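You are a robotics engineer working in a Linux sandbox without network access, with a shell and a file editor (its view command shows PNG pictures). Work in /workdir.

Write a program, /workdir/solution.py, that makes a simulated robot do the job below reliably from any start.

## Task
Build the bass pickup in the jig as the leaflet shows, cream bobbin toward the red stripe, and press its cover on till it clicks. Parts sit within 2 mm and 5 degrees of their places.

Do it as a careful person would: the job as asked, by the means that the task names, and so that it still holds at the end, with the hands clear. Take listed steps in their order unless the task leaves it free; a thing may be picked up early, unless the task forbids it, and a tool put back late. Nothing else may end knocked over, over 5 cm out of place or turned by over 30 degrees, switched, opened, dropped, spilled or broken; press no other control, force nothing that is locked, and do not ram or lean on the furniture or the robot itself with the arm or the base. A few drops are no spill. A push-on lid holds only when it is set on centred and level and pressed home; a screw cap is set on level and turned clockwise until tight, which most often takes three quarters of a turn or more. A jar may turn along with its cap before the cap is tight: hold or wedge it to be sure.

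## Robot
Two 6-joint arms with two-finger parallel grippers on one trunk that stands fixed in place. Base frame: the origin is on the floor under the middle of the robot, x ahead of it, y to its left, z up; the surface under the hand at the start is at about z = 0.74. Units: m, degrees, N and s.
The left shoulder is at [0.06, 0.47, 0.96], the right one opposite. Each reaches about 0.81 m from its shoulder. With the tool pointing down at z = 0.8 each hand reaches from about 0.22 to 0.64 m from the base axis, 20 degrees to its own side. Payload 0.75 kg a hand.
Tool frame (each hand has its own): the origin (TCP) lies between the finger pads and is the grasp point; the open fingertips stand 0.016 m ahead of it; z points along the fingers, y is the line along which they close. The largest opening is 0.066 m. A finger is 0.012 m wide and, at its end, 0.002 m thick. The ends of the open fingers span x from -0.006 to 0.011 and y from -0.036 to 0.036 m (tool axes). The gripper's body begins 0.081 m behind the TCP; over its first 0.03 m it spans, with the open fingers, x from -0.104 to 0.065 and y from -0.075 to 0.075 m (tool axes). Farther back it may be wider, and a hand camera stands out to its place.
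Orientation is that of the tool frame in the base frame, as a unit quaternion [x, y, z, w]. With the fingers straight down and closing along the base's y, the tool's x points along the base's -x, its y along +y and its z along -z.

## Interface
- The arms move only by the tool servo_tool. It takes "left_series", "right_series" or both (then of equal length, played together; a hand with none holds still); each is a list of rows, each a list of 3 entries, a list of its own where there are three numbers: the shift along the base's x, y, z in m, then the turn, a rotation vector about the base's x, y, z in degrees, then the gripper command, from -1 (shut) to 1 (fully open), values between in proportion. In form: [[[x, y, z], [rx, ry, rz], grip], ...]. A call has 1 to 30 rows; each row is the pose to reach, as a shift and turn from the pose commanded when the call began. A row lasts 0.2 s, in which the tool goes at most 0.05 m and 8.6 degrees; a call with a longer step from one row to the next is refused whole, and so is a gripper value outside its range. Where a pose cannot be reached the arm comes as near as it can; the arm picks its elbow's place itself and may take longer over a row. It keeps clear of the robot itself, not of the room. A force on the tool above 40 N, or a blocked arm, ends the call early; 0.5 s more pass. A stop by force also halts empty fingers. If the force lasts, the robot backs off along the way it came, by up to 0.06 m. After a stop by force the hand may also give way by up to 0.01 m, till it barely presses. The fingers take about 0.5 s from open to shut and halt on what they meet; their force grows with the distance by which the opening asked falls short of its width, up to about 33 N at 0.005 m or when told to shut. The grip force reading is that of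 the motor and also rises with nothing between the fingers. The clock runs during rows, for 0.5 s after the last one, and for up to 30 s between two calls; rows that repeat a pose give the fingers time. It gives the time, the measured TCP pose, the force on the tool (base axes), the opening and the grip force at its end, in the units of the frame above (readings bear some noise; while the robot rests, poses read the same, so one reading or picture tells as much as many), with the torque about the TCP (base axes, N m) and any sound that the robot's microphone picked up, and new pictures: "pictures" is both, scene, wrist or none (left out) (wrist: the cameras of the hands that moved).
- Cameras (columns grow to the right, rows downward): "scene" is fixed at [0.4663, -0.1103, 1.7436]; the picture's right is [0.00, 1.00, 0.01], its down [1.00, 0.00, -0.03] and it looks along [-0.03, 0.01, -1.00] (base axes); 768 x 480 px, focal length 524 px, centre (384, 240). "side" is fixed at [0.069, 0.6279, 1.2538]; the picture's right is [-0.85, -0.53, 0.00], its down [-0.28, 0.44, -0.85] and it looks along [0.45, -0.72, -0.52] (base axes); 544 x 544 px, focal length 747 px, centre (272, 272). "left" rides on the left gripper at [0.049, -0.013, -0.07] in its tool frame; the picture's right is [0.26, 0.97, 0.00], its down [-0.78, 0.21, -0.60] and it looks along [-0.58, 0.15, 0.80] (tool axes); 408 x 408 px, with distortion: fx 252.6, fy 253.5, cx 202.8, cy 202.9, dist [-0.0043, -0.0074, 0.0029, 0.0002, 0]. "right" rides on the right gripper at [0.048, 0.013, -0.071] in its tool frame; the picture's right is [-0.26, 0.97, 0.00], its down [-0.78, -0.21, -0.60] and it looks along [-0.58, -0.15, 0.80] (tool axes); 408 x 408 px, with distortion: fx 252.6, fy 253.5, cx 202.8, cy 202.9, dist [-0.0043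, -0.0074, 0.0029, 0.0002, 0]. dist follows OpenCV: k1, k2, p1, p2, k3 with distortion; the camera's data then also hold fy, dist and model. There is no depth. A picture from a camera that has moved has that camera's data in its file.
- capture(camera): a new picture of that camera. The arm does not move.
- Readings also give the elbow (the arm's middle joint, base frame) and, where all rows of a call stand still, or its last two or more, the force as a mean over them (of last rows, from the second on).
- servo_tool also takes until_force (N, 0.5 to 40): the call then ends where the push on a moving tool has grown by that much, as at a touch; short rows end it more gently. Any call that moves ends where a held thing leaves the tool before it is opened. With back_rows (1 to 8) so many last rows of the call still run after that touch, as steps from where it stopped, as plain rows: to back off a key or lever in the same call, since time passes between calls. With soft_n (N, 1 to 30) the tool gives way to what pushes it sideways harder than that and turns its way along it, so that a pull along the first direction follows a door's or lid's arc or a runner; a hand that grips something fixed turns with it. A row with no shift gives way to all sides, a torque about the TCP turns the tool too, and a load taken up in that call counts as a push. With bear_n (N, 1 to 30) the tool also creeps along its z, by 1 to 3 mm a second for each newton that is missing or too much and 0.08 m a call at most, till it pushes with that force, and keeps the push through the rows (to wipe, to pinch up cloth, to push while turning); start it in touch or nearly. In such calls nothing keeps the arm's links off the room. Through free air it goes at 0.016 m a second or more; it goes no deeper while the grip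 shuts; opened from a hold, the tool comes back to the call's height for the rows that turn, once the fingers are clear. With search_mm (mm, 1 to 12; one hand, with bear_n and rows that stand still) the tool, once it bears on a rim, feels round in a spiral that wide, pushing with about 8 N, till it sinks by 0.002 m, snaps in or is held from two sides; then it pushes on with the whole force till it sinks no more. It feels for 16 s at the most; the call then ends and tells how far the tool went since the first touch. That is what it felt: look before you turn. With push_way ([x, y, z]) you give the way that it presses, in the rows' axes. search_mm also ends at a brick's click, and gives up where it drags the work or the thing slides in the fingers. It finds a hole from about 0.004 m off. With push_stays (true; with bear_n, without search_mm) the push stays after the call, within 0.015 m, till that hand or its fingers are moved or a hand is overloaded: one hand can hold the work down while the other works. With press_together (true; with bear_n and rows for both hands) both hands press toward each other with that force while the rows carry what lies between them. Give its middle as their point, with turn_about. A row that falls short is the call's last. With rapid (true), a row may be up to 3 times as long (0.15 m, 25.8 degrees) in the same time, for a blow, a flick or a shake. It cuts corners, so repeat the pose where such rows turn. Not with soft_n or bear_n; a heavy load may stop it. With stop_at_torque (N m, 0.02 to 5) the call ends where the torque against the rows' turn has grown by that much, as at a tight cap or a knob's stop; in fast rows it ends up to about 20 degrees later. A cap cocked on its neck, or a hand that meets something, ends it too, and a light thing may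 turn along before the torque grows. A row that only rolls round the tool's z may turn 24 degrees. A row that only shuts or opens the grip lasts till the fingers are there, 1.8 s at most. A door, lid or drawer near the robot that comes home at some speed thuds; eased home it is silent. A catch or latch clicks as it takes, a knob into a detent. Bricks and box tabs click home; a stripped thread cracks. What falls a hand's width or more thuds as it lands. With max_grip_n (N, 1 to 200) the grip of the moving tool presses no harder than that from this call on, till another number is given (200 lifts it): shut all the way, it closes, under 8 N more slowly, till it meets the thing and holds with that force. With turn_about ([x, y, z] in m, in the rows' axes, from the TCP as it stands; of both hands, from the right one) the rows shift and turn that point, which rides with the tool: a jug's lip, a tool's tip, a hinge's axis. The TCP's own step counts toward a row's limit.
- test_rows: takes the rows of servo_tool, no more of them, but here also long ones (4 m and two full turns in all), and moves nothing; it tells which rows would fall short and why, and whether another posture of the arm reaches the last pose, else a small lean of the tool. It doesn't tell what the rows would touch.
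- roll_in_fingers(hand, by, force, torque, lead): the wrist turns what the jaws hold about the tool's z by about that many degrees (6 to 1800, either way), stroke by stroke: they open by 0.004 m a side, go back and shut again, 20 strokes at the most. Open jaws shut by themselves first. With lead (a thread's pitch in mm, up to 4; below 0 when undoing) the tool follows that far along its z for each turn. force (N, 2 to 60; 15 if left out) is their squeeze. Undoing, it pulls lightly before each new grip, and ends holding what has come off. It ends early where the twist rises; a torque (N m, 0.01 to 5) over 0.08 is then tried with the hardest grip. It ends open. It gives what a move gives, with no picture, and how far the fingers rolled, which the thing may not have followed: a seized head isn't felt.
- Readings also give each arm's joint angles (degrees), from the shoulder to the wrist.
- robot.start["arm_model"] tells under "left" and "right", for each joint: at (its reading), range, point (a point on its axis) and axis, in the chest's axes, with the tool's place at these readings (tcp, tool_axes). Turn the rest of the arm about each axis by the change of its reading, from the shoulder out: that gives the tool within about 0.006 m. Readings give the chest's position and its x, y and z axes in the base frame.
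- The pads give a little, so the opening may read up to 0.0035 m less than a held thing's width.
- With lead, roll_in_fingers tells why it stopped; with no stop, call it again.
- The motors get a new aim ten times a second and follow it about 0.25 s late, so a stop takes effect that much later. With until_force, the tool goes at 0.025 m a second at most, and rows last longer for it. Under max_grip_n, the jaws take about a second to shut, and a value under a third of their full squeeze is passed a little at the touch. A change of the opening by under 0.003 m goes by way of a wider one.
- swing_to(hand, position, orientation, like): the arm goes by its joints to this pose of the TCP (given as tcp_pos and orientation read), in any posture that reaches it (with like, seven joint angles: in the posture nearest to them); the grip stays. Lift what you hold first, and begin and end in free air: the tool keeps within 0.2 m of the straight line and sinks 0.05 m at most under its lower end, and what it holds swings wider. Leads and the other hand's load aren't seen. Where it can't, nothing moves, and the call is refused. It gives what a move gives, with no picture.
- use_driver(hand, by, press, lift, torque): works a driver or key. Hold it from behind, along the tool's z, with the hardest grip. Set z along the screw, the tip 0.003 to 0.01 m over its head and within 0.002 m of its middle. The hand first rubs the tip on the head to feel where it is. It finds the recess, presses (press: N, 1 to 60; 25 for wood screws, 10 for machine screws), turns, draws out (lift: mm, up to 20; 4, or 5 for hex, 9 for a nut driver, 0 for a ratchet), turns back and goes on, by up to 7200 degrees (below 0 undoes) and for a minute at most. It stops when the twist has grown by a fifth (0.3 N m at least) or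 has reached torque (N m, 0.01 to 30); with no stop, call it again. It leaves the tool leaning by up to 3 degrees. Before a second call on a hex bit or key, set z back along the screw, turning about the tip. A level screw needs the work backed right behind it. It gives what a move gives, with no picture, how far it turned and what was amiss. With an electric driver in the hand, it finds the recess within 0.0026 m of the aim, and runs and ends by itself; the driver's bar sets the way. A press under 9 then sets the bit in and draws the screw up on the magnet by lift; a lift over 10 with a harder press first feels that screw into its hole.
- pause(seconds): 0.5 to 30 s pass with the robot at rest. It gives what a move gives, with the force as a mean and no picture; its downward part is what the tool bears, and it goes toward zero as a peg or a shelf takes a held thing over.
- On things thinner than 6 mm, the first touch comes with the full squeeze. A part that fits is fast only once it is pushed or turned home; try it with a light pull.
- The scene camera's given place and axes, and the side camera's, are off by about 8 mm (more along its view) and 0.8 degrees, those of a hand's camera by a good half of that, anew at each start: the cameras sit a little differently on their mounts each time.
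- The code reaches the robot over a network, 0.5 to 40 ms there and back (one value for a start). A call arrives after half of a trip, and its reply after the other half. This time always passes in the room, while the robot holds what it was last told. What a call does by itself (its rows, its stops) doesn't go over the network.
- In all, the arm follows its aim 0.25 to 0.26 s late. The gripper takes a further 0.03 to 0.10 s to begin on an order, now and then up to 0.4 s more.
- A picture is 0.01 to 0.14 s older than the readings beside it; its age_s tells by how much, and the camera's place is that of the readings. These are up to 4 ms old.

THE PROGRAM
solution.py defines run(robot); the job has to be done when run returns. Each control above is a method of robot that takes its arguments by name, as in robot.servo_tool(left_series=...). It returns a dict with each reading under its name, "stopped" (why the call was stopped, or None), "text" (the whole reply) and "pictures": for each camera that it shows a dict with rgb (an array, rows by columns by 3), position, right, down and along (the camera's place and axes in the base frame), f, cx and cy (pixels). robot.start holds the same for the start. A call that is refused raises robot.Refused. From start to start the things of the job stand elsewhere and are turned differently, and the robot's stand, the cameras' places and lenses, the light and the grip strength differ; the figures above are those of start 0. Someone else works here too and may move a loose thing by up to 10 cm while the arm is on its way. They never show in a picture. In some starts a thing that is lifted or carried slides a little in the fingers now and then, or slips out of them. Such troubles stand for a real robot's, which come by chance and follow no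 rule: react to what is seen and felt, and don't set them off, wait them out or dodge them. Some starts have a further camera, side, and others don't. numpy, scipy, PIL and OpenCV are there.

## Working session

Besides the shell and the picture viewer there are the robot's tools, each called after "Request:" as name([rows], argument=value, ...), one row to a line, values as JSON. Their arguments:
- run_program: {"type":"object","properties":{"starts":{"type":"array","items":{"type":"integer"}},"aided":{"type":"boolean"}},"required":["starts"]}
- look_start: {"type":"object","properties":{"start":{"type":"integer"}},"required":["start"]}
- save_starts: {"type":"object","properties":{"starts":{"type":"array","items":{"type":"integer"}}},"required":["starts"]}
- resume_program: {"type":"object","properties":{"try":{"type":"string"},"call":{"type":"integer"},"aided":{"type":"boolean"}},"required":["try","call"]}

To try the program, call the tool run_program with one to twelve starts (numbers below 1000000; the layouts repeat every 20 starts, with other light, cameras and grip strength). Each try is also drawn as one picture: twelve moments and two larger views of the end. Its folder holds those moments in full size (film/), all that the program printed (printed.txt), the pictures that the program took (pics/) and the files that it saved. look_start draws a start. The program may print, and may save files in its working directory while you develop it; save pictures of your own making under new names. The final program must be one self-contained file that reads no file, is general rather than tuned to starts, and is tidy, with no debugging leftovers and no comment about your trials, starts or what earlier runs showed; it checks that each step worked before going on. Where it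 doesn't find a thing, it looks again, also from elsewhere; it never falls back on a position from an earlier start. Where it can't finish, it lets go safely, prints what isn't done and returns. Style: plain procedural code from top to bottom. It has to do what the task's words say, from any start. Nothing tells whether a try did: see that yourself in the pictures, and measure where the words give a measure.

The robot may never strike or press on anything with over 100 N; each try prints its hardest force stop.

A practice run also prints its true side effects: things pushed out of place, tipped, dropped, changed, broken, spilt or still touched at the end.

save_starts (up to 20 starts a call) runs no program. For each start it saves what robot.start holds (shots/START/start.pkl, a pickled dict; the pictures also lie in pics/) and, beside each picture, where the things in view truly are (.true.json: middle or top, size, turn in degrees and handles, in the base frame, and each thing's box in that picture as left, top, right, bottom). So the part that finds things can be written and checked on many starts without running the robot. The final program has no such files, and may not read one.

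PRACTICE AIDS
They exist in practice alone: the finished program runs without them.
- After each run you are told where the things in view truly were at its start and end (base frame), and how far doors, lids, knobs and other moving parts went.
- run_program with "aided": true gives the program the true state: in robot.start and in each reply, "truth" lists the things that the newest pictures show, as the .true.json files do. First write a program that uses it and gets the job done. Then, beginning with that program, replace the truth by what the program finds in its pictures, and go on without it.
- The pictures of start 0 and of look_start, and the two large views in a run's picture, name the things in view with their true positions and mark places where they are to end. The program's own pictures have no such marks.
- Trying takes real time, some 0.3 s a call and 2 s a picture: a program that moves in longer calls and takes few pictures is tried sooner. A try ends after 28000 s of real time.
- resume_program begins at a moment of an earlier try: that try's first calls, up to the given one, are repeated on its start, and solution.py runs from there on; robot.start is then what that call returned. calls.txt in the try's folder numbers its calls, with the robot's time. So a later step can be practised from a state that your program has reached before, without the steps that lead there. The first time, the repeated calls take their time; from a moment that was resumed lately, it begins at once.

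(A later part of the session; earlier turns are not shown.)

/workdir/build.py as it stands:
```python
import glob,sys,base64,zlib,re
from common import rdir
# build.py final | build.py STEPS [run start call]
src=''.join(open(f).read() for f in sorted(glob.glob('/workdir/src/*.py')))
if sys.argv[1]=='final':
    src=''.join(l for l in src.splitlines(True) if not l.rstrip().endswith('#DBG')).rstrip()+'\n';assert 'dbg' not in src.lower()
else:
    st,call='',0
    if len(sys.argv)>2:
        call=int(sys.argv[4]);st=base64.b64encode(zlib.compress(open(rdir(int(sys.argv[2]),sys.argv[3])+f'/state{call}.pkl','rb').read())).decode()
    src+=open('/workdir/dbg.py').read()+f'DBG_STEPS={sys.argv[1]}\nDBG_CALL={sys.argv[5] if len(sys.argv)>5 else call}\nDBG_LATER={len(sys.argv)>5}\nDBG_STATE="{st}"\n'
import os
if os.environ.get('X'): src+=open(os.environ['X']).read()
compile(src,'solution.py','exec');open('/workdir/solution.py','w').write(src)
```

```bash
cd /workdir && cat src/i_handle.py
```

```text
# ---------------------------------------------------------------- measuring from close by

RESTING = (3, 3, 0.3, 0.15, 0.15, 3)


def levelled(pose, height):
    return flat(*pose[:2, 3], height, yaw_of(pose))


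def fit_rings(view, guess, radius):
    """Fits the face and the chamfer of a pole's top, either of which may show."""
    ticks = np.arange(-radius, radius + 0.1, 0.6)
    matches = [fit(view, POLE_RINGS, guess @ shift(x, y), (1, 1, 0.1, 0.01, 0.01, 0.01), (2, 1.5, 1.5))
               for x in ticks for y in ticks]
    return max(matches, key=lambda match: np.trace(inv(match.spread[:2, :2])))


def locate(view, thing):
    """Measures a loose thing near where it's thought to be."""
    shape = thing.shape
    if shape.round:
        best = fit(view, shape, sweep(view, shape, inv(view.pose) @ thing.pose, 10), (4, 4, 0.1, 0.01, 0.01, 0.01), (6, 6))
        best.pose, best.share = fit_rings(view, best.pose, 0.6).pose, best.share + 0.15
    else:
        best = seek_part(view, thing, shape)
        if best.share < 0.75 and not is_lying(thing) and shape is not SHAPES_IN_JIG[thing.kind]:
            best = max(best, seek_part(view, thing, SHAPES_IN_JIG[thing.kind]), key=lambda match: match.share)
    dbg_fit("locate " + thing.kind, view, [(shape, best.pose)], best, to_six(inv(thing.pose) @ view.pose @ best.pose))  #DBG
    if best.share < 0.48:
        cell.misses.append((shape, thing.pose[:3, 3]))
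        raise Lost(f"the {thing.kind} isn't where it was")
    thing.pose = view.pose @ best.pose


def seek_part(view, thing, shape):
    """The best fit of a loose part near its last pose: resting on what is known, else on the rack or tilted freely."""
    matches = []

    def consider(pose, handicap, *options):
        matches.append(fit(view, shape, inv(view.pose) @ pose, *options))
        matches[-1].share -= handicap

    def swept(pose):
        return view.pose @ sweep(view, shape, inv(view.pose) @ pose, 12, np.linspace(-6, 6, 5))

    consider(swept(levelled(thing.pose, TABLE + RAIL_TOP)), 0.02, RESTING)
    for i, (x, y) in enumerate(((0, 0), (0, 0), (8, 0), (-8, 0), (0, 8), (0, -8))):
        pose = swept(resting(thing, thing.pose @ shift(x, y)) if i else thing.pose)
        consider(pose, 0.12, (4, 4, 4, 8 if shape.size[1] > 20 else 0.2, 8, 4), (10, 8, 5, 3, 2.5))
        consider(resting(thing, pose), 0, RESTING)
        if matches[-1].share > 0.75:
            break
    return max(matches if thing.kind in ("spacer", "ferrite bar", "base plate") else matches[1:], key=lambda match: match.share)


def showing_part(view, thing, covers, frame):
    """The edges of a thing that the other things don't cover, in some frame."""
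    rest = behind(view, [apply(inv(view.pose), hull_of(other)) for other in covers], 1)
    edges, M = SHAPES_IN_JIG[thing.kind].edges, inv(frame) @ thing.pose
    edges = edges[in_sight(rest, pixels(view, apply(inv(view.pose) @ thing.pose, edges[:, :3])))]
    return np.c_[apply(M, edges[:, :3]), edges[:, 3:6] @ M[:3, :3].T, edges[:, 6:]]


def track(view, *covers):
    """Sets the jig, and then each part in it, to where this view shows them."""
    stack = things_of("jig") + cell.built
    layers = [(thing, stack[i + 1:] + list(covers)) for i, thing in enumerate(stack) if not thing.shape.round]
    jig = stack[0].pose
    whole = make_shape((0, 0, 0), [showing_part(view, thing, above, jig) for thing, above in layers], [])
    guess = inv(view.pose) @ levelled(jig, TABLE)
    match = max((fit(view, whole, start, RESTING, (4, 3, 2, 2)) for start in (guess, sweep(view, whole, guess, 3))), key=merit)
    dbg_fit("track", view, [(whole, match.pose)], match, to_six(inv(guess) @ match.pose))  #DBG
    if match.found < 15 or match.share < 0.4:
        return
    for thing in stack:
        thing.pose = view.pose @ match.pose @ inv(jig) @ thing.pose
    for thing, above in layers[1:]:
        own = make_shape((0, 0, 0), [showing_part(view, thing, above, thing.pose)], [])
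        if len(own.edges) > 30:
            match = fit(view, own, inv(view.pose) @ thing.pose, (0.15, 0.15, 0.01, 0.01, 0.01, 0.15), (2.5, 2))
            dbg_print("   own", thing.kind, match.found, match.seen, to_six(inv(thing.pose) @ view.pose @ match.pose)[[0, 1, 5]])  #DBG
            thing.pose = view.pose @ match.pose


def measure_hold(view):
    """Measures how a thing sits in the fingers just after the pick. A rolled grasp may have squared it to the pads."""
    arm, shape = view.arm, view.arm.held.shape
    guess = inv(arm.mount) @ arm.hold
    if shape.round:
        match = fit_rings(view, guess, 1.2)
    else:
        middle = shift(z=shape.size[2] / 2)
        squared = guess @ middle @ spin(0, np.degrees(np.arctan(arm.hold[1, 2] / arm.hold[1, 1]))) @ inv(middle)
        doubt = (1, 0.7, 1, 3, 3, 1) if shape.size[1] > 20 else (0.3, 0.5, 0.1, 0.1, 0.05, 1)
        match = max((fit(view, shape, start, doubt, (8, 5, 3, 2.5, 2)) for start in (guess, squared)), key=merit)
        if match.share < 0.7:
            match = max(match, fit(view, SHAPES_IN_JIG[arm.held.kind], guess, doubt), key=lambda match: match.share)
    dbg_fit("fresh " + arm.held.kind, view, [(shape, match.pose)], match, to_six(inv(guess) @ match.pose))  #DBG
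    arm.hold = arm.mount @ match.pose


def measure_slide(view):
    """Measures how far the held thing has slid or pivoted in the fingers' plane since it was last measured.

    A narrow strip shows its depth only faintly, and only one end, so small slides of it aren't believed.
    """
    arm, thing = view.arm, view.arm.held
    guess, shape = inv(arm.mount) @ arm.hold, SHAPES_IN_JIG[thing.kind]
    narrow = shape.size[1] < 20 and not thing.shape.round
    if thing.shape.round:
        doubt, reaches = (0.3, 0.3, 3, 0.01, 0.01, 0.01), (2, 1.5, 1.5)
        starts = [(x, y, z, 0, 0, 0) for x in (0, -0.7, 0.7) for y in (0, -0.7, 0.7) for z in (0, -4, -8)]
    else:
        doubt, reaches = (0.05, 0.02, 2, 0.1, 3, 0.02) if narrow else (2, 0.3, 2, 1, 3, 0.3), (5, 3, 2.5, 2)
        starts = [(0, 0, z, 0, pitch, 0) for z, pitch in ((0, 0), (-5, 0), (0, 5), (0, -5))]
        starts += [(x, 0, 0, 0, 0, 0) for x in (3, -3) if not narrow]
    match = max((fit(view, shape, guess, doubt, reaches, start) for start in starts),
                key=lambda match: match.merit - 0.006 * norm(match.off))
    dbg_print("   slide", match.off)  #DBG
    if narrow and match.off[2] > -2.3:
        match = fit(view, shape, guess, (0.05, 0.5, 0.05, *doubt[3:]), reaches[1:], match.off * (1, 1, 0, 1, 1, 1))
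    dbg_fit("hold " + thing.kind, view, [(shape, match.pose)], match, match.off)  #DBG
    arm.hold = arm.mount @ match.pose
    thing.pose = arm.tool @ arm.hold


def overlook(arm, point, leans):
    """A view with the open fingertips at a point, by the first of these leans that the hand can take."""
    arm.opening = WIDE
    tools = [flat(*point, yaw_of(arm.tool @ spin(2, 90)) - 90) @ spin(1, lean) @ DOWN @ shift(*-TIP) for lean in leans]
    tools = [tool for tool in tools if strain(arm.hand, tool) < np.inf and room(tool, WIDE, None) > 5]
    glide(arm, tools[:1] or [arm.tool], 15)
    return hand_view(arm)


def inspect(arm, thing, base, place):
    """Measures a part that should be in its place on a base. Gives how far off its corners are, sideways and upward."""
    height = thing.shape.size[2] + 25
    leans = (0, 8, 15, 38) if thing.shape.round else (24, 30, 17, 36, 10, 0)
    view = overlook(arm, apply(base.pose @ place, (0, 0, height)), leans)
    thing.pose = base.pose @ place
    track(view, thing)
    guess, shape = inv(view.pose) @ base.pose @ place, SHAPES_IN_JIG[thing.kind]
    if thing.shape.round:
        match = fit_rings(view, guess, 1.8)
    else:
        doubt = (2, 2, 2, 1.5 if shape.size[1] > 20 else 0.1, 1.5, 2)
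        match = max((fit(view, shape, start, doubt) for start in (
            guess, sweep(view, shape, guess @ shift(z=3), 6, np.linspace(-6, 6, 7)))), key=merit)
    dbg_fit("seated " + thing.kind, view, [(shape, match.pose)], match, to_six(inv(guess) @ match.pose))  #DBG
    if match.share < 0.4:
        raise Lost(f"the {thing.kind} doesn't show in its place")
    thing.pose = view.pose @ match.pose
    corners = box_corners(0, 0, *shape.size)
    off = apply(inv(guess) @ match.pose, corners) - corners
    return norm(off[:, :2], axis=1).max(), off[:, 2].max()


# ---------------------------------------------------------------- picking and placing

SQUEEZE = 25.0


def holds(arm):
    return -1.9 < arm.width + 1 - arm.span < 1 + 0.17 * arm.span


def check_grip(arm):
    if not holds(arm):
        raise Lost(f"the {arm.held.kind} isn't between the fingers")


def pick(arm, thing, grasp):
    arm.opening = WIDE
    travel(arm, shift(z=LOOK_HEIGHT) @ thing.pose @ grasp.pose)
    locate(hand_view(arm), thing)
    goal, arm.opening = thing.pose @ grasp.pose, grasp.opening
    glide(arm, [drawn_back(goal, grasp.depth + 7)], 10)
    settle(arm, drawn_back(goal, grasp.depth), (grasp.opening - grasp.span) / 6, (-1, 8))
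    glide(arm, [drawn_back(goal, 4)], 4)
    if thing.kind == "base plate":
        lower(arm, shift(z=-1.5) @ goal, 0.2)
    else:
        settle(arm, goal, 0.5 if thing.shape.round else 0.8, (-1.3, 1.0) if thing.shape.grip_height > 1 else (-0.3, 1.8))
    if height_over(arm, goal) > 4.5:
        cell.misses.append((thing.shape, thing.pose[:3, 3]))
        raise Lost(f"something is in the way of the {thing.kind}")
    set_opening(arm, 0, max_grip_n=SQUEEZE)
    arm.held, arm.hold, arm.span, thing.state = thing, inv(arm.tool) @ thing.pose, grasp.span, "held"
    dbg_print("gripped", arm.width, cell.reply[arm.hand + "_grasp_force"], to_six(grasp.pose @ arm.hold))  #DBG
    arm.hold[1, 3] = inv(grasp.pose)[1, 3]
    if not holds(arm):
        felt = min(shapes_of(thing.kind), key=lambda shape: abs(arm.width + 1 - shape.size[1]) - (shape is thing.shape))
        thing.shape = felt if arm.width > 1.5 else thing.shape
        let_go(arm)
        raise Trouble(f"the fingers didn't close on the {thing.kind} as they should")
    glide(arm, [shift(z=15) @ arm.tool], 5)
    if not is_lying(thing):
        view = hand_view(arm)
        check_grip(arm)
        measure_hold(view)


def let_go(arm):
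    thing = arm.held
    thing.pose, thing.state, arm.held = arm.tool @ arm.hold, "loose", None
    steer(arm, arm.tool, REST_LEAD[1])
    set_opening(arm, max(arm.span, arm.width) + LEEWAY)
    glide(arm, [drawn_back(arm.tool, 25)], 5)


def set_down(arm, place):
    goal = place @ inv(arm.hold)
    travel(arm, shift(z=25) @ goal)
    check_grip(arm)
    glide(arm, [shift(z=6) @ goal], 6)
    lower(arm, shift(z=-2) @ goal, 0.1)
    let_go(arm)


def aim(arm, base, place):
    """Looks at the held thing and the jig together. Gives the tool pose that puts it into its place on a base."""
    view = hand_view(arm)
    check_grip(arm)
    measure_slide(view)
    track(view, arm.held)
    return base.pose @ place @ inv(arm.hold)


def insert(arm, base, place, rim, floor):
    """Lowers the held thing into its place on a base, trying again if it catches.

    It meets the rim of its place that far up. The fingers can go down to the floor, a height over the base.
    The wrist swings the second bobbin a little outward till it's past the top of the first.
    A pole tilts in the fingers when it catches, so it isn't rubbed in, and is given up sooner.
    """
    thing, crowded = arm.held, arm.held.kind == "cream bobbin"
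    travel(arm, shift(z=rim + 22) @ base.pose @ place @ inv(arm.hold))
    goal = aim(arm, base, place)
    swing = -0.75 * np.sign(base.pose[:3, 1] @ goal[:3, 1]) * crowded
    outward = shift(z=-HAND) @ spin(0, swing) @ shift(z=HAND)
    glide(arm, [shift(z=rim + 8 + 2 * crowded) @ goal @ outward], 6)
    for peck, along in enumerate((0, 0) if thing.shape.round else (0, 0, 1.5, -1.5)):
        settle(arm, shift(z=rim) @ goal @ outward, 1.0, (1, 3.6) if crowded else (2, 6))
        goal = aim(arm, base, shift(along) @ place)
        spare = max(floor - apply(inv(base.pose) @ goal, finger_points(arm.width))[:, 2].min(), 0.5)
        settle(arm, shift(z=rim) @ goal, 0.35 if thing.shape.size[1] < 20 else 0.45, (1 - 0.4 * crowded, 4),
               thing.shape.size[0] / 2, 25)
        left = lower(arm, shift(z=spare) @ goal, 0.3)
        if 1.2 < left < rim + 3 - spare and not thing.shape.round:
            dbg_print("wiggle", round(left, 1), tip_error(arm, goal))  #DBG
            wiggle(arm, base.pose)
            left = lower(arm, shift(z=spare) @ goal, 0.45)
        dbg_print("peck", round(rim, 1), round(spare, 1), round(left, 1), tip_error(arm, goal))  #DBG
        if (left < min(1.2 * (peck + 1), 3.6) and norm(tip_error(arm, goal)[:2]) < 2.8) or cell.clicked:
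            return
        glide(arm, [shift(z=max(rim + 3 - spare - left, 4)) @ arm.tool], 4)
    raise Trouble(f"the {thing.kind} doesn't go into its place")


def press(thing, opening, bear):
    """Bears down on a part in the jig with both fingertips, this far apart. Gives the arm that did."""
    ways = [(strain(hand, thing.pose @ grasp) + abs(lean) / 3, arm, grasp) for hand, arm in cell.arms.items()
            for turn in (0, 180) for lean in (0, 5, -5, 10, -10, 20, 30)
            for grasp in [shift(z=thing.shape.size[2] - thing.shape.grip_height) @ make_grasp(thing, turn, lean).pose]
            if room(thing.pose @ grasp, opening, thing) > 2]
    cost, arm, grasp = min(ways, key=lambda way: way[0], default=(np.inf, None, None))
    if cost == np.inf:
        raise Trouble(f"no hand can press on the {thing.kind}")
    goal, arm.opening = thing.pose @ grasp, opening
    travel(arm, shift(z=12) @ goal)
    settle(arm, goal, 0.6, (1.5, 6))
    lower(arm, shift(z=-20) @ goal, bear)
    dbg_print("pressed", height_over(arm, goal))  #DBG
    steer(arm, arm.tool, REST_LEAD[1])
    glide(arm, [shift(z=25) @ arm.tool], 5)
    return arm


def resting(thing, pose):
    """The pose in which a thing would rest at this place, on whatever is under it."""
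    length, width, _ = thing.shape.size
    under = np.array([(x, y, 0) for x in np.linspace(-0.5, 0.5, 35) * length for y in np.linspace(-0.5, 0.5, 13) * width])
    supports = [other for other in cell.things if other.state in ("fixed", "built") or other.kind == "rack"]
    for _ in range(2):
        points = apply(pose, under)
        plane = np.c_[points[:, :2] - pose[:2, 3], np.ones(len(under))]
        a, b, z = linprog((0, 0, 1), -plane, -heights_at(points, supports, -0.8), bounds=[(-0.7, 0.7)] * 2 + [(0, None)]).x
        tilt = np.degrees(np.arctan(np.hypot(a, b))) * np.array([b, -a]) / (np.hypot(a, b) + 1e-9)
        pose = moved(levelled(pose, TABLE + z), (0, 0, 0, *tilt, 0))
    return pose
```

```bash
cd /workdir && cat src/f_motion.py src/b_arm.py; cat x_drop.py
```

```text
# ---------------------------------------------------------------- moving the arms

cell = SimpleNamespace()

DOWN = spin(1, 180)
TIP = np.array([3.5, 0.0, 15.9])
WIDE = 66.0
TRAVEL_HEIGHT = TABLE + 85
CHEST_FRONT = 175.0

# A joint rests while its command leads it by REST_LEAD, give or take its SLACK.
REST_LEAD = np.array([0.0, -1.15, -0.4, 0.0, 0.0, 0.0])
SLACK = np.array([0.14, 1.15, 0.55, 0.16, 0.29, 0.22])


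class Trouble(Exception):
    """A step went wrong."""


class Lost(Trouble):
    """A thing has to be looked for anew."""


def make_arm(hand):
    mount = {"right": (48.0, 12.8, -70.7, -25.63, -33.39, 100.81), "left": (48.0, -12.7, -71.6, -31.12, -23.96, 72.44)}
    return SimpleNamespace(hand=hand, mount=from_six(mount[hand]), offsets=np.zeros(6), base=np.zeros(3),
                           bias=np.zeros(6), opening=WIDE, command=None, in_step=False, parked=False,
                           held=None, hold=None, span=None)


def true_pose(arm, joints):
    return shift(*arm.base) @ link_frames(arm.hand, joints + arm.offsets)[-1]


def read_joints(arm, tool):
    """What the joints read when the tool truly is at this pose."""
    return joints_for(arm.hand, shift(*-arm.base) @ tool) - arm.offsets


def tip_of(tool):
    return apply(tool, TIP)


def tip_gap(goal, tool):
    return gap(goal @ shift(*TIP), tool @ shift(*TIP))


def tip_slopes(hand, joints):
    """How the fingertips shift and turn for a degree of each joint."""
    frames = link_frames(hand, joints)
    axes = [frame[:3, axis] for frame, axis in zip(frames, JOINT_AXES)]
    return np.array([np.r_[np.radians(np.cross(axis, tip_of(frames[-1]) - frame[:3, 3])), axis]
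                     for frame, axis in zip(frames, axes)]).T


def damped_solve(slopes, error, weights, damping):
    slopes, error = slopes * np.array(weights)[:, None], error * weights
    return np.linalg.solve(slopes.T @ slopes + np.eye(6) * damping, slopes.T @ error)


def note_reply(reply):
    """Keeps a reply, and the joint angles that best agree with its coarse angles and its noisy tool pose."""
    cell.reply = reply
    cell.clicked |= any("heard" in line and ("snap" in line or "click" in line) for line in reply["text"].splitlines())
    for hand, arm in cell.arms.items():
        read = shift(*np.array(reply[hand + "_tcp_pos"]) * 1000)
        read[:3, :3] = Rotation.from_quat(reply[hand + "_orientation"]).as_matrix()
        coarse = mirrored(hand, np.delete(reply[hand + "_joint angles"], 2))
        arm.joints = coarse + damped_solve(tip_slopes(hand, coarse), tip_gap(read, link_frames(hand, coarse)[-1]), np.ones(6), 5)
        arm.tool = true_pose(arm, arm.joints)
        arm.width = reply[hand + "_width"] * 1000
    dbg_reply(reply)  #DBG


def lose_step(arm):
    """The robot's own command is no longer known: take it to be where the arm would rest."""
    arm.command, arm.in_step = link_frames(arm.hand, arm.joints + REST_LEAD)[-1], False


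def play(arm, poses, **options):
    """Commands these poses (as the motors count), with rows between where a step is too long."""
    rows = [arm.command]
    for pose in poses:
        last, way = rows[-1], gap(pose, rows[-1])
        count = int(max(norm(way[:3]) / 48, norm(way[3:]) / 8.3)) + 1
        rows += [moved(last, way * (i + 1) / count) for i in range(count)]
    for first in range(1, len(rows), 20):
        ways = [gap(row, arm.command) for row in rows[first:first + 20]]
        series = [[(way[:3] / 1000).tolist(), way[3:].tolist(), float(arm.opening / 33 - 1)] for way in ways]
        arm.command = rows[first:first + 20][-1]
        note_reply(cell.robot.servo_tool(**{arm.hand + "_series": series}, **options))
        if cell.reply["stopped"] or "out of reach" in cell.reply["text"]:
            lose_step(arm)
            raise Trouble(f"the {arm.hand} arm {(cell.reply['stopped'] or 'fell short').split(';')[0]}")


def set_opening(arm, opening, **options):
    arm.opening = min(opening, WIDE)
    play(arm, [arm.command], **options)


def regain_step(arm):
    """An absolute move, in free air, after which the robot's command is known again."""
    try:
        note_reply(cell.robot.swing_to(hand=arm.hand, position=(arm.command[:3, 3] / 1000).tolist(),
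                                       orientation=Rotation.from_matrix(arm.command[:3, :3]).as_quat().tolist(),
                                       like=list(cell.reply[arm.hand + "_joint angles"])))
        arm.in_step = True
    except cell.robot.Refused:
        arm.in_step = False
        dbg_print("swing refused")  #DBG


def glide(arm, stops, pace=40.0):
    """Goes through true tool poses without feedback, each joint led by its slack."""
    poses, joints, height = [], arm.joints, tip_of(arm.tool)[2]
    arm.bias *= 0.5
    for stop in stops:
        way = read_joints(arm, stop) - joints
        span = gap(stop, true_pose(arm, joints))
        count = int(max(norm(span[:3]) / pace, norm(span[3:]) / 7, abs(way).max() / 9)) + 1
        lead = REST_LEAD + arm.bias + SLACK * np.clip(way / 0.2, -1, 1)
        for share in np.arange(1, count + 1) / count:
            between = joints + share * way
            dip = height + share * (tip_of(stop)[2] - height) - tip_of(true_pose(arm, between))[2]
            poses.append(shift(z=max(dip, 0)) @ link_frames(arm.hand, between + lead)[-1])
        joints, height = joints + way, tip_of(stop)[2]
    dbg_glide(arm, stops)  #DBG
    play(arm, poses)


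def drawn_back(tool, distance):
    """The pose moved as nearly upward as can be without sweeping the pads sideways."""
    way = (0, 0, 1) - tool[:3, 1] * tool[2, 1]
    return shift(*way / norm(way) * distance) @ tool


def raised(tool, height=TRAVEL_HEIGHT):
    return shift(z=max(height - tip_of(tool)[2], 0)) @ tool


def hand_points(arm):
    """Points on a hand and on what it holds, in the tool's frame."""
    load = apply(arm.hold, box_corners(0, 0, *arm.held.shape.size)) if arm.held else finger_points(WIDE)
    return np.vstack([BODY, TIP, load])


def route(arm, stops):
    """The poses that the tool passes on its way through these stops."""
    joints = [arm.joints] + [read_joints(arm, stop) for stop in stops]
    return [true_pose(arm, between) for ends in zip(joints, joints[1:]) for between in np.linspace(*ends, 20)]


def detour(arm, goal):
    """Stops that take the hand up and back round the leaflet, if the way to a goal would come near it."""
    def rooms(way):
        return np.array([leaflet_room(true_pose(arm, joints), hand_points(arm)) for joints in way])

    way = np.linspace(*(read_joints(arm, raised(tool, TABLE + 40)) for tool in (arm.tool, goal)), 30)
    enough = min(20, *rooms(way[[0, -1]])) - 2
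    tight = np.flatnonzero(rooms(way) < enough)
    if not len(tight):
        return []
    way = folded = way[tight[0] - 1:tight[-1] + 2]
    while rooms(folded).min() < enough and folded[:, 1].min() > 0:
        folded = folded + (0, -2, 2, 0, 0, 0)
    dbg_print("detour", tight[[0, -1]], rooms(way).min().round(), (folded - way)[0, 2])  #DBG
    return [true_pose(arm, joints) for joints in (way[0], folded[0], folded[-1], way[-1])]


def carrying_height(arm, stops):
    """The height of the fingertips at which the hand and what it holds clear all that is on the way."""
    points = np.array([apply(tool, hand_points(arm)) - (0, 0, tip_of(tool)[2]) for tool in route(arm, stops)])
    others = [thing for thing in cell.things if thing is not arm.held]
    return TABLE + 15 + (np.maximum(heights_at(points, others, 35), 20) - points[..., 2]).max()


def travel(arm, goal):
    """Up, across and down to a pose, with the other arm out of the way."""
    for other in cell.arms.values():
        if other is not arm:
            park(other)
    arm.parked = False
    cross(arm, goal)


def cross(arm, goal):
    between = detour(arm, goal)
    height = carrying_height(arm, between + [goal]) if arm.held else TRAVEL_HEIGHT
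    stops = [raised(arm.tool, height)] if tip_of(arm.tool)[2] < height - 3 else []
    if not arm.in_step:
        glide(arm, stops)
        regain_step(arm)
        stops = []
    stops += [raised(stop, height) for stop in between]
    if tip_of(goal)[2] < height - 3:
        stops.append(raised(goal, height))
    glide(arm, [stop for stop in stops for _ in range(2)] + [goal])


def park(arm):
    if not arm.parked:
        side = SIDE[arm.hand]
        cross(arm, flat(255, -400 * side, TABLE + 240, 0) @ DOWN)
        arm.parked = True


def tip_error(arm, goal):
    return tip_gap(goal, arm.tool)


def steer(arm, goal, bear=None):
    """One step of feedback toward a true tool pose. With bear, the shoulder's command leads by that much instead.

    The large joints stick too much for small corrections, so the wrist makes those.
    """
    step, error = read_joints(arm, goal) - arm.joints, tip_error(arm, goal)
    if abs(step).max() < 2:
        stuck = abs(step[:3]) < (0.2, 0, 0.25 / np.sin(np.radians(arm.joints[2] - 5) / 2))
        stuck[1] = stuck[2] and bear is None and abs(error[2]) < 0.8
        step = 0.7 * damped_solve(tip_slopes(arm.hand, arm.joints + arm.offsets), error,
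                                  (1, 1, 0.3, 0.5, 0.5, 0.7), 0.01 + np.r_[stuck * (30, 1e4, 1e4), 0, 0, 0])
    lead = REST_LEAD + arm.bias + SLACK * (0.7, 1, 1, 0.7, 0.7, 0.7) * np.clip(step / 0.15, -1, 1) + step
    if bear is not None:
        lead[1] = bear
    before = arm.joints
    play(arm, [link_frames(arm.hand, before + lead)[-1]])
    lag = np.clip(before + step - arm.joints, -0.3, 0.3) * (1, 2 * (bear is None), 1, 1, 1, 1)
    arm.bias = np.clip(arm.bias + 0.3 * lag, -1.0, 1.0)
    dbg_steer(arm, goal, step, lead, before)  #DBG


def height_over(arm, goal):
    return -tip_error(arm, goal)[2]


def miss_of(arm, goal, half_length):
    """How far aside the fingertips, or the ends of what they hold, would end if the shoulder alone took them to the goal's height."""
    error, swing = tip_error(arm, goal), tip_slopes(arm.hand, arm.joints + arm.offsets)[:, 1]
    error = error - swing * error[2] / swing[2]
    return np.hypot(norm(error[:2]), np.radians(error[5]) * half_length)


def settle(arm, goal, within, heights, half_length=10.0, tries=14):
    """Steers in free air till the fingertips are lined up with the goal, and between two heights over it."""
    for _ in range(tries):
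        level = heights[0] < height_over(arm, goal) < heights[1] and norm(tip_error(arm, goal)[3:5]) < 0.8 + within
        if level and miss_of(arm, goal, half_length) < within:
            return True
        swing = tip_slopes(arm.hand, arm.joints + arm.offsets)[:3, 1]
        steer(arm, shift(*swing / swing[2] * np.mean(heights)) @ goal, REST_LEAD[1] if level else None)
    return False


def lower(arm, goal, bear=0.6):
    """Lets the fingertips sink to the goal's height or till they rest on something. Gives the height that is left."""
    lead = -0.35
    while height_over(arm, goal) > 0 and lead < bear + 0.2:
        height = height_over(arm, goal)
        steer(arm, shift(z=max(height - 1.5, 0)) @ goal, min(lead, bear))
        lead += 0.25 if height - height_over(arm, goal) < 0.4 else 0.01
    return height_over(arm, goal)


def wiggle(arm, frame):
    """Rubs the held thing lightly to and fro in the plane of a frame, so that it can drop into its place."""
    slopes, poses = tip_slopes(arm.hand, arm.joints + arm.offsets), []
    for i in range(1, 19):
        way = frame[:3, :3] @ (1.8 * np.sin(np.radians(20 * i)), 0.9 * np.sin(np.radians(80 * i)), 0)
        step = damped_solve(slopes, np.r_[way, 0, 0, 0.5 * np.sin(np.radians(50 * i))],
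                            (1, 1, 0, 0, 0, 1), (1e4, 1e4, 1e4, 0.01, 0.01, 0.01))
        lead = REST_LEAD + arm.bias + step + 1.4 * SLACK * np.clip(step / 0.2, -1, 1)
        lead[1] = 0.25
        poses.append(link_frames(arm.hand, arm.joints + lead)[-1])
    play(arm, poses)


# ---------------------------------------------------------------- the arms' geometry

SIDE = {"right": 1, "left": -1}
UPPER_ARM, ELBOW_BEND, FOREARM, HAND = 305.85, 11.227, 300.0, 199.7
JOINT_AXES = (2, 1, 1, 2, 1, 2)
LINKS = (shift(), shift(59.55, 0, 300), shift(z=FOREARM), shift(), shift(), shift(z=HAND))
JOINT_LOW = np.array([-170, -100, 27, -170, 12, -171])
JOINT_HIGH = np.array([170, 67, 170, 170, 122, 171])


def shoulder(hand):
    return np.array([60.0, -470.0 * SIDE[hand], 960.0])


def mirrored(hand, joints):
    return np.multiply(joints, (SIDE[hand], 1, 1, SIDE[hand], 1, SIDE[hand]))


def link_frames(hand, joints):
    """The frame after each joint and, last, the tool's. Joints turn the same way in both arms."""
    frames, M = [], shift(*shoulder(hand))
    for axis, angle, link in zip(JOINT_AXES, joints, LINKS):
        frames.append(M @ spin(axis, angle))
        M = frames[-1] @ link
    return frames + [M]


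def joints_for(hand, tool):
    """Joint angles for a tool pose; beyond reach the elbow comes out straight."""
    wrist = tool[:3, 3] - HAND * tool[:3, 2] - shoulder(hand)
    span = min(norm(wrist), UPPER_ARM + FOREARM - 1e-6)
    heading = np.degrees(np.arctan2(wrist[1], wrist[0]))
    bend = np.degrees(np.arccos((span ** 2 - UPPER_ARM ** 2 - FOREARM ** 2) / (2 * UPPER_ARM * FOREARM)))
    lean = np.degrees(np.arccos(wrist[2] / norm(wrist))
                      - np.arccos((span ** 2 + UPPER_ARM ** 2 - FOREARM ** 2) / (2 * UPPER_ARM * span)))
    M = spin(1, -lean - bend) @ spin(2, -heading) @ tool
    rolls = np.degrees([np.arctan2(M[1, 2], M[0, 2]), np.arctan2(M[2, 1], -M[2, 0])])
    return np.array([heading, lean - ELBOW_BEND, bend + ELBOW_BEND, rolls[0], tilt_of(M), rolls[1]])


import os
_insert = insert
_R = SimpleNamespace(rng=None, done=set())
def insert(arm, base, place, rim, floor):
    _R.rng = _R.rng or np.random.default_rng(int(abs(arm.offsets.sum()) * 1e6))
    k = len(cell.built)
    if k not in _R.done:
        _R.done.add(k)
        if _R.rng.random() < DROP_P[k]:
            goal = shift(z=rim + 22) @ base.pose @ place @ inv(arm.hold)
            u = _R.rng.random(); h = carrying_height(arm, [goal])
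            mid = raised(true_pose(arm, arm.joints + u * (read_joints(arm, goal) - arm.joints)), h)
            roll = _R.rng.uniform(-1, 1) * DROP_ROLL[k]
            rolled = mid @ shift(*TIP) @ spin(0, roll) @ shift(*-TIP)
            if strain(arm.hand, rolled) < 3 and leaflet_room(rolled, hand_points(arm)) > 15: mid = rolled
            if leaflet_room(mid, hand_points(arm)) > 10:
                travel(arm, mid); set_opening(arm, arm.span + 8); glide(arm, [shift(z=5) @ arm.tool]); set_opening(arm, 0)
                dbg_print('DROP', round(u, 1), round(roll), tip_of(arm.tool))
                raise Trouble('test drop')
    return _insert(arm, base, place, rim, floor)
DROP_P = [.4, .6, .6, .5, .7, .5] + [0] * 11
DROP_ROLL = [8, 30, 25, 25, 35, 35] + [15] * 10 + [8]
```

```bash
cd /workdir && cat src/c_shapes.py; sed -n 1,140p src/g_look.py
```

```text
# ---------------------------------------------------------------- what the things look like

TABLE = 740.0
JIG_TOP = 18.0
RAIL_TOP = 14.0
POLE_PITCH = 16.85
HOLDER_PITCH = 32.0
LEAFLET_WIDTH = 426.0

# An edge sample holds its place, its direction (inside to the left), its tone (weights of red, green
# and blue by which the inside exceeds the outside), the slopes of view at which it shows, and how
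# far rounding and gleam may displace it.
ALWAYS, FACING, AVERTED = (-np.inf, np.inf), (0, np.inf), (-np.inf, 0)
LIGHT, DARK, RED, WHITE, GREEN = (0, 1, 0), (-0.3, -0.7, 0), (0.7, -1, 0), (-0.3, 0, 1), (-1, 0.8, 0)
CREAM, BLACK, FERRITE, COPPER = (0, 0.7, 0.3), (-1, -0.1, 0.9), (-0.3, -0.8, 0.9), (1, -0.3, -0.7)
SILVER, GOLD, ANY_TONE = (-1, 0, 1.05), (-0.7, 1.5, -0.7), (0, 0, 0)


def line(start, end, tone, when=ALWAYS, pitch=3.0, trim=1.0):
    way = np.subtract(end, start)
    length = norm(way)
    steps = np.linspace(trim, length - trim, max(2, int(length / pitch)))[:, None]
    return np.c_[start + steps * way / length, np.tile([*way / length, *tone, *when, 0.1], (len(steps), 1))]


def oblong(x, y, z, length, width, tone, when=ALWAYS, pitch=3.0, trim=1.0):
    """Four lines: the -x end, the -y side, the +x end and the +y side."""
    corners = [(x + a * length / 2, y + b * width / 2, z) for a, b in ((-1, -1), (1, -1), (1, 1), (-1, 1))]
    return [line(corners[i - 1], corners[i], tone, when, pitch, trim) for i in range(4)]


def arc(x, y, z, diameter, tone, count=12, start=0, end=360, when=ALWAYS):
    a = np.radians(start + (np.arange(count) + 0.5) / count * (end - start))
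    return np.c_[x + np.cos(a) * diameter / 2, y + np.sin(a) * diameter / 2, z + 0 * a,
                 -np.sin(a), np.cos(a), 0 * a, np.tile([*tone, *when, 0.1], (count, 1))]


def block_edges(x, y, low, high, length, width, tone, pitch=3.0, trim=1.0):
    """The outline of a block against what lies under it."""
    return (oblong(x, y, high, length, width, tone, AVERTED, pitch, trim)
            + oblong(x, y, low, length, width, tone, FACING, pitch, trim))


def jig_edges():
    edges = oblong(0, 0, 17, 168.3, 88.7, LIGHT, pitch=5, trim=4)[:3]
    edges += oblong(0, 40.05, JIG_TOP, 99.9, 9, RED, trim=2)[:3]
    edges += [line((x, 44.35, 17), (x - 34, 44.35, 17), LIGHT, pitch=5, trim=4) for x in (84, -50)]
    for end in (-1, 1):
        edges += block_edges(55.2 * end, 0, JIG_TOP, 21.8, 5.25, 39.7, WHITE, trim=1.8)
        for y in (-28.7, 28.7):
            edges += block_edges(39.9 * end, y, JIG_TOP, 21.8, 19.8, 5.3, WHITE, trim=1.8)
    return edges


def holder_edges():
    holes = [arc(HOLDER_PITCH * i, y, 12, 10.6, DARK, 10) for i in range(-2, 3) for y in (-18, 18)]
    return oblong(0, 0, 12, 166, 72, LIGHT, pitch=5, trim=3) + holes


def rack_edges():
    return oblong(0, 0, 6, 180, 80, LIGHT) + oblong(0, 30, 14, 180, 8, LIGHT) + oblong(0, -30, 14, 180, 8, LIGHT)


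def plate_edges():
    edges = oblong(0, 0, 0, 102.1, 49.15, GREEN, FACING) + oblong(0, 0, 1.8, 102.1, 49.15, GREEN, AVERTED)[1::2]
    edges += oblong(0, 0, 1.8, 102.1, 49.15, GREEN, (-0.33, 0))[::2] + oblong(0, 0, 7.9, 97.2, 44, GREEN, (-9, -0.45))[::2]
    comb = [(39.8, 20.7), (44.5, 20.7), (44.5, 15.9), (39.8, 15.9), (39.8, 6.33), (44.5, 6.33)]
    comb += [(x, -y) for x, y in comb[::-1]]
    for end in (-1, 1):
        corners = [(end * x, end * y, 7.9) for x, y in comb]
        edges += [line(a, b, LIGHT, pitch=2.5, trim=1.3) for a, b in zip(corners, corners[1:])]
    return edges


def bobbin_edges(width, tone, hole_tone):
    edges = oblong(0, 0, 12.5, 95, width, tone, trim=6)
    edges += [arc(POLE_PITCH * i, 0, 12.5, 9.95, hole_tone) for i in range(-2, 3)]
    edges += [arc(x, 0, 12.5, 3.5, hole_tone, 6) for x in (-43.1, 43.1)]
    for i, (a, b) in enumerate(((1, 1), (-1, 1), (-1, -1), (1, -1))):
        edges.append(arc(41.5 * a, b * (width / 2 - 6), 12.5, 12, tone, 4, 90 * i, 90 * i + 90))
    return edges


def strip_edges(length, width, height, tone):
    """A side that faces the camera may be lit or shaded, so its lower edge is the less sure."""
    edges = (block_edges(0, 0, 0, height, length, width, tone, 2)[1::2]
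             + block_edges(0, 0, 0, height, length, width, tone, width / 5.5)[::2])
    for side in edges[2:4]:
        side[:, 11] = 0.6
    return edges


def coil_edges(flange_tone):
    """A bobbin that lies on its side."""
    return (oblong(0, 0, 21, 84, 8.5, COPPER)[1::2] + oblong(0, 0, 16, 92, 8.5, COPPER, pitch=1.5)[::2]
            + oblong(0, 0, 21.4, 86, 12.5, flange_tone)[1::2])


def cover_edges():
    return oblong(0, 0, 20, 101.5, 48.5, (-0.5, 0, 1)) + oblong(0, 0, 20, 92.5, 39.7, (0.3, 0, -1))


def make_shape(size, edges, patches, solids=None, grip_height=0.0, is_round=False):
    """Patches are (colour, x, y, length, width, rim) as seen from above; solids are (x, y, length, width, height)."""
    edges = np.vstack(edges)
    edges[:, 11] += 0.4 * is_round
    return SimpleNamespace(size=np.array(size, float), edges=edges, patches=patches, round=is_round,
                           solids=solids or [(0, 0, *size)], grip_height=grip_height)


SHAPES = {
    "jig": make_shape((170, 90, JIG_TOP), jig_edges(), [("wood", 0, 0, 168, 88, 0), ("red", 0, 41, 100, 9, 0)],
                      [(0, 0, 170, 90, JIG_TOP), (-55, 0, 5, 40, 21.8), (55, 0, 5, 40, 21.8)]
                      + [(x, y, 20, 5, 21.8) for x in (-40, 40) for y in (-28.7, 28.7)]),
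    "holder": make_shape((166, 72, 12), holder_edges(), [("wood", 0, 0, 166, 72, 0)]),
    "rack": make_shape((180, 80, 10), rack_edges(), [("wood", 0, 0, 178, 78, 0)],
                       [(0, 0, 180, 80, 6), (0, 30, 180, 8, 14), (0, -30, 180, 8, 14)]),
    "base plate": make_shape((102, 49, 7.9), plate_edges(), [("green", 0, 0, 102, 49, 0)],
                             [(0, 0, 102, 49, 1.8), (-46.6, 0, 4.2, 44, 7.9), (46.6, 0, 4.2, 44, 7.9)]
                             + [(x, y, 8.8, 9.6, 7.9) for x in (-44.2, 44.2) for y in (-11.1, 11.1)]),
    "ferrite bar": make_shape((88, 12, 6), strip_edges(87.5, 11.7, 6, FERRITE), [("grey", 0, 0, 88, 12, 0)]),
    "spacer": make_shape((88, 3.8, 6), strip_edges(87.3, 3.15, 6, WHITE), [("white", 0, 0, 88, 4, 0)]),
    "cream bobbin": make_shape((96, 21.5, 12.5), bobbin_edges(21.3, CREAM, DARK),
                               [("cream", 0, 0, 94, 21, 0)], grip_height=9.0),
    "black bobbin": make_shape((96, 21.5, 12.5), bobbin_edges(21.45, BLACK, (0.5, -0.5, -1)),
                               [("grey", 0, 0, 94, 21, 0)], grip_height=5.0),
    "cover": make_shape((102, 49, 20), cover_edges(), [("metal", 0, 0, 102, 49, 5)], grip_height=9.0),
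    "silver pole": make_shape((9.4, 9.4, 23), [arc(0, 0, 23.1, 8.7, SILVER, 30)], [], grip_height=13.0,
                              is_round=True),
    "gold pole": make_shape((9.4, 9.4, 23), [arc(0, 0, 23.1, 8.7, GOLD, 30)], [], grip_height=13.0,
                            is_round=True),
}

# The parts that can come to rest on their sides.
LYING = {
    "ferrite bar": make_shape((88, 6, 12), strip_edges(87.5, 5.7, 12, FERRITE), [("grey", 0, 0, 88, 7, 0)], grip_height=4.5),
    "spacer": make_shape((88, 6, 3.8), strip_edges(87.3, 5.35, 3.8, WHITE), [("white", 0, 0, 88, 6, 0)]),
    "cream bobbin": make_shape((96, 12.5, 21.5), coil_edges(CREAM), [("copper", 0, 0, 88, 8, 0)], grip_height=12.0),
    "black bobbin": make_shape((96, 12.5, 21.5), coil_edges(BLACK), [("copper", 0, 0, 88, 8, 0)], grip_height=12.0),
    "silver pole": make_shape((23.5, 9.5, 9.5), oblong(0, 0, 6, 23.5, 8.5, (-0.7, 0.5, 0.5), pitch=1.5), [], grip_height=0.3),
    "gold pole": make_shape((23.5, 9.5, 9.5), oblong(0, 0, 6, 23.5, 9.0, (0, 0.7, -0.7), pitch=1.5), [], grip_height=0.3),
}
POLE_RINGS = make_shape((9.5, 9.5, 23.5), [arc(0, 0, 23.5, 7.7, ANY_TONE, 30), arc(0, 0, 22.7, 9.4, ANY_TONE, 18)], [])

# Against the other parts, other edges stand out than against the table.
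SHAPES_IN_JIG = {
    **SHAPES, "silver pole": POLE_RINGS, "gold pole": POLE_RINGS,
    "ferrite bar": make_shape((88, 12, 6), oblong(0, 0, 6, 87.5, 11.3, (0.8, -1.3, 1), pitch=2), []),
    "black bobbin": make_shape((96, 21.5, 12.5), bobbin_edges(21.45, ANY_TONE, (0.5, -0.5, -1)), []),
}


def finger_shape(opening):
    edges = []
    for side in (1, -1):
        outline = [(x, side * (opening / 2 + y), z) for x, y, z in (
            (15.7, 17.5, -20), (8.45, 2, 15.9), (8.45, 0.05, 15.9), (-1.4, 0.05, 15.9), (-18.2, 4.73, -30))][::side]
        edges += [line(a, b, DARK, pitch=2, trim=0.7) for a, b in zip(outline, outline[1:])]
    return make_shape((0, 0, 0), edges, [])


def finger_hulls(opening):
    """Corners, in the tool's frame, of the four convex bodies that make up the fingers."""
    blade = [(8.5, 0, 16), (8.5, 2, 16), (-1.4, 0, 16), (-1.4, 2, 16), (21, 6, -45), (21, 28.5, -45),
             (-36, 9.5, -78), (-36, 42, -78)]
    root = [(x, y, z) for x, z in ((24, -43), (31.5, -50), (35, -64), (-20, -64)) for y in (6.5, 36)]
    return [(np.array(body) + (0, opening / 2, 0)) * (1, side, 1) for body in (blade, root) for side in (1, -1)]


def box_corners(x, y, length, width, height):
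    return np.array([(x + a * length, y + b * width, z) for a in (-0.5, 0.5) for b in (-0.5, 0.5) for z in (0, height)])


# ---------------------------------------------------------------- looking and calibrating

COUNTS = {"jig": 1, "holder": 1, "cover": 1, "rack": 1, "base plate": 1, "cream bobbin": 1, "spacer": 2,
          "ferrite bar": 1, "black bobbin": 1, "silver pole": 5, "gold pole": 5}
OVERVIEW_POSTURES = ((40, 25, 85, -40, 80, -90), (20, 35, 65, 10, 110, -5), (0, 35, 70, 25, 105, 20),
                     (30, 40, 55, 35, 100, 40), (20, 40, 55, 40, 75, 75), (25, 10, 105, 40, 55, 85))


def things_of(kind):
    return [thing for thing in cell.things if thing.kind == kind]


def shapes_of(kind):
    return [shapes[kind] for shapes in (SHAPES, LYING) if kind in shapes]


def is_lying(thing):
    return thing.shape is not SHAPES[thing.kind]


def hull_of(thing):
    return apply(thing.pose, box_corners(0, 0, *thing.shape.size))


def heights_at(points, things, margin=0.0):
    """The height over the table of the tallest of these things within a margin of each point."""
    heights = np.zeros(points.shape[:-1])
    for thing in things:
        for *outline, height in thing.shape.solids:
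            near = outside(points[..., :2], thing.pose, *outline) < margin
            heights[near] = np.maximum(heights[near], thing.pose[2, 3] + height - TABLE)
    return heights


def posed(view):
    """The view from where the calibration puts it, with the fingers masked."""
    arm = view.arm
    view.pose, view.hidden = true_pose(arm, view.joints) @ arm.mount, 0 * view.hidden
    return behind(view, [apply(inv(arm.mount), hull) for hull in finger_hulls(view.width)])


def hand_view(arm):
    """A picture by the hand's camera, taken once the arm is at rest."""
    note_reply(cell.robot.pause(seconds=0.5))
    view = make_view(cell.robot.capture(camera=arm.hand)["pictures"][arm.hand])
    dbg_count()  #DBG
    view.arm, view.joints, view.width = arm, arm.joints, arm.width
    return posed(view)


def strain(hand, tool):
    """How awkward a tool pose is for an arm; infinite where it can't be reached, or meets the robot's chest."""
    if tool[2, 2] > -0.6:
        return np.inf
    joints = read_joints(cell.arms[hand], tool)
    if (joints < JOINT_LOW).any() or (joints > JOINT_HIGH).any() or apply(tool, BODY)[:, 0].min() < CHEST_FRONT:
        return np.inf
    return max(50 - joints[2], 0) ** 2 / 150 + max(30 - joints[4], 0) ** 2 / 100


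def floors_for(kind, anywhere):
    """A map of the heights at which a thing of this kind may rest, -1 where it can't or where others look like it."""
    floors, small = np.where(cell.ground, 0, -1), SHAPES[kind].round
    for thing in sorted(cell.things, key=lambda thing: hull_of(thing)[:, 2].max()):
        near = outside(MAP, thing.pose, 0, 0, *thing.shape.size[:2]) < (3 if small or anywhere else 8)
        if thing.kind == "rack":
            floors[near] = RAIL_TOP
        elif anywhere and thing.state != "loose" and not thing.shape.round:
            floors[near] = 2 * round((hull_of(thing)[:, 2].max() - TABLE) / 2)
        elif small or not anywhere:
            floors[near] = -1
    if small:
        floors[heights_at(MAP, things_of("jig"), 3) > JIG_TOP + 2] = -1
    return floors


def vantages(arm, point, distance):
    """Reachable tool poses from which the hand's camera looks at a point, the steepest first."""
    poses = []
    for lean in (35, 20, 5):
        for yaw in range(-120, 121, 20):
            tool = spin(2, yaw) @ spin(1, lean) @ DOWN
            tool = shift(*point - apply(tool @ arm.mount, (0, -0.2 * distance, distance))) @ tool
            if strain(arm.hand, tool) < 2 and tip_of(tool)[2] > TRAVEL_HEIGHT and leaflet_room(tool, hand_points(arm)) > 25:
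                poses.append(tool)
    return poses


def survey(view_sets, kinds, anywhere=False, around=None):
    """Finds anew the loose things of these kinds, or only those around a point.

    The views of a set agree well enough to be blended.
    """
    close = around is not None
    centre, radius = (around[:2], 40) if close else ((0, 0), np.inf)
    cell.things = [thing for thing in cell.things
                   if thing.state != "loose" or thing.kind not in kinds or norm(thing.pose[:2, 3] - centre) > radius]
    for kind in (kind for kind in kinds if len(things_of(kind)) < COUNTS[kind]):
        floors, spot = floors_for(kind, anywhere and kind != "rack"), spot_poles if SHAPES[kind].round else spot_parts
        floors[norm(MAP - centre, axis=2) > radius + 8] = -1
        spotted = [thing for views in view_sets for floor in np.unique(floors[floors >= 0])
                   for shape in shapes_of(kind)[:1 + (anywhere or "pole" in kind)]
                   for thing in spot(views, kind, shape, floor, floors == floor)]
        for thing in spotted:
            thing.score -= 0.1 * sum(shape is thing.shape and norm(place - thing.pose[:3, 3]) < 12 for shape, place in cell.misses)
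        dbg_spotted(spotted)  #DBG
        for thing in sorted(spotted, key=lambda thing: -thing.score):
            alone = all(outside(thing.pose[:2, 3], other.pose, 0, 0, *other.shape.size[:2]) > 9 for other in things_of(kind))
            if thing.score > (0.5 if close else 0.35) and alone and len(things_of(kind)) < COUNTS[kind]:
                thing.sure = close or "pole" not in kind or (thing.shape.round and thing.score > 0.8)
                cell.things.append(thing)
    dbg_survey(view_sets, kinds)  #DBG


def look_closer(thing):
    """Looks at a doubtful thing from three sides, and finds anew what is there."""
    point, eyes, views = thing.pose[:3, 3], [], []
    arm = min(cell.arms.values(), key=lambda arm: norm(point - shoulder(arm.hand)))
    tools, arm.opening = vantages(arm, point, 190) or vantages(arm, point, 280), WIDE
    for _ in tools[:3]:
        travel(arm, max(tools, key=lambda tool: min((norm(gap(tool @ arm.mount, eye)[:3]) for eye in eyes), default=0)))
        views.append(hand_view(arm))
        eyes.append(views[-1].pose)
    survey([views] if views else [], [thing.kind], anywhere=True, around=point)
    if not any(other.shape is thing.shape and norm(other.pose[:3, 3] - point) < 12 for other in cell.things):
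        cell.misses.append((thing.shape, point))


def overviews():
    """Views of the whole table by both hands. After trouble they are taken from somewhat other places."""
    views = []
    for arm in sorted(cell.arms.values(), key=lambda arm: arm.parked):
        arm.opening = WIDE
        for joints in OVERVIEW_POSTURES:
            joints = joints + min(cell.troubles, 1) * cell.chance.uniform(-1, 1, 6) * (4, 0, 0, 4, 4, 15)
            travel(arm, link_frames(arm.hand, mirrored(arm.hand, joints))[-1])
            views.append(hand_view(arm))
    return views
```

```bash
cd /workdir && python build.py 17 && python -c "import ast;ast.parse(open('solution.py').read())" && grep -c DROP_P solution.py; cat rg.sh; cat st.py
```

```text
0
# rg.sh RUN START FROM TO [drop-regex]
awk -v a=$3 -v b=$4 '{c=substr($1,2)+0} c>=a && c<=b' runs/$(printf %03d $1)_start$2/log.txt | grep -vE "${5:- st | own|track|MARK}|survey 0|TEXT None [^ ]* joints allow[^h]*the tool[^h]*\$" | sed 's/  */ /g; s/\[ /[/g; s/ \]/]/g; s/^\[\([0-9]*\) t[0-9]*\]/\1/; s/-0\. /0 /g; s/ 0\. / 0 /g' | cut -c1-${W:-130}
# st.py RUNGLOB : one line per start: steps, leans, pecks, calls, troubles
import sys,glob,re
for d in sorted(glob.glob(f'/workdir/runs/{sys.argv[1]}_start*')):
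    out=[];last=None
    for l in open(d+'/log.txt'):
        m=re.match(r'\[(\d+) t\d+\] (\S+) (.*)',l)
        if not m:
            if 'Error' in l: out.append(l.strip()[:90])
            continue
        c,k,r=int(m[1]),m[2],m[3]
        if k=='plan':
            w=r.split();out.append(f"| {c} {w[0][:2]}{'R' if 'right' in r else 'L'}{'' if 'True' in r else '>'}")
        elif k=='wiggle': out.append('w'+r.split()[0])
        elif k=='peck': out.append(r.split()[2])
        elif k=='result':
            a,b=map(float,[w for w in r.split() if w[0] not in 'TF'][:2])
            if a>1.2 or abs(b)>1.6: out.append(f'({a:.1f},{b:.1f})')
        elif k=='TROUBLE': out.append('!'+next((n for p,n in (('where it was','gone'),('between','grip'),('left the tool','slip'),('force','force'),('reach','reach'),('in sight','unseen'),('get at','noplan'),('show in','notseated'),('go into','nogo'),('sit right','sit'),('close on','miss'),('in the way','blocked')) if p in r),r[:30]))
        elif k=='DROP': out.append('DROP'+r.split()[0])
        elif k=='NEARLEAF': out.append('LEAF'+r.split()[0])
        elif k=='survey' and c>100: out.append('{'+' '.join(w[:w.index('(')]+w[-3:] for w in r.split() if w[0]=='L' or w[4]!='0' or float(w[-4:])<.7)+'}')
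        elif k=='pressed': out.append('press')
        elif k=='TEXT' and 'heard' in r: out.append('*'+re.search(r'heard: (\w+)',r)[1])
    print(d[14:],' '.join(out)[:int(sys.argv[2]) if len(sys.argv)>2 else 900],'|',c)
```

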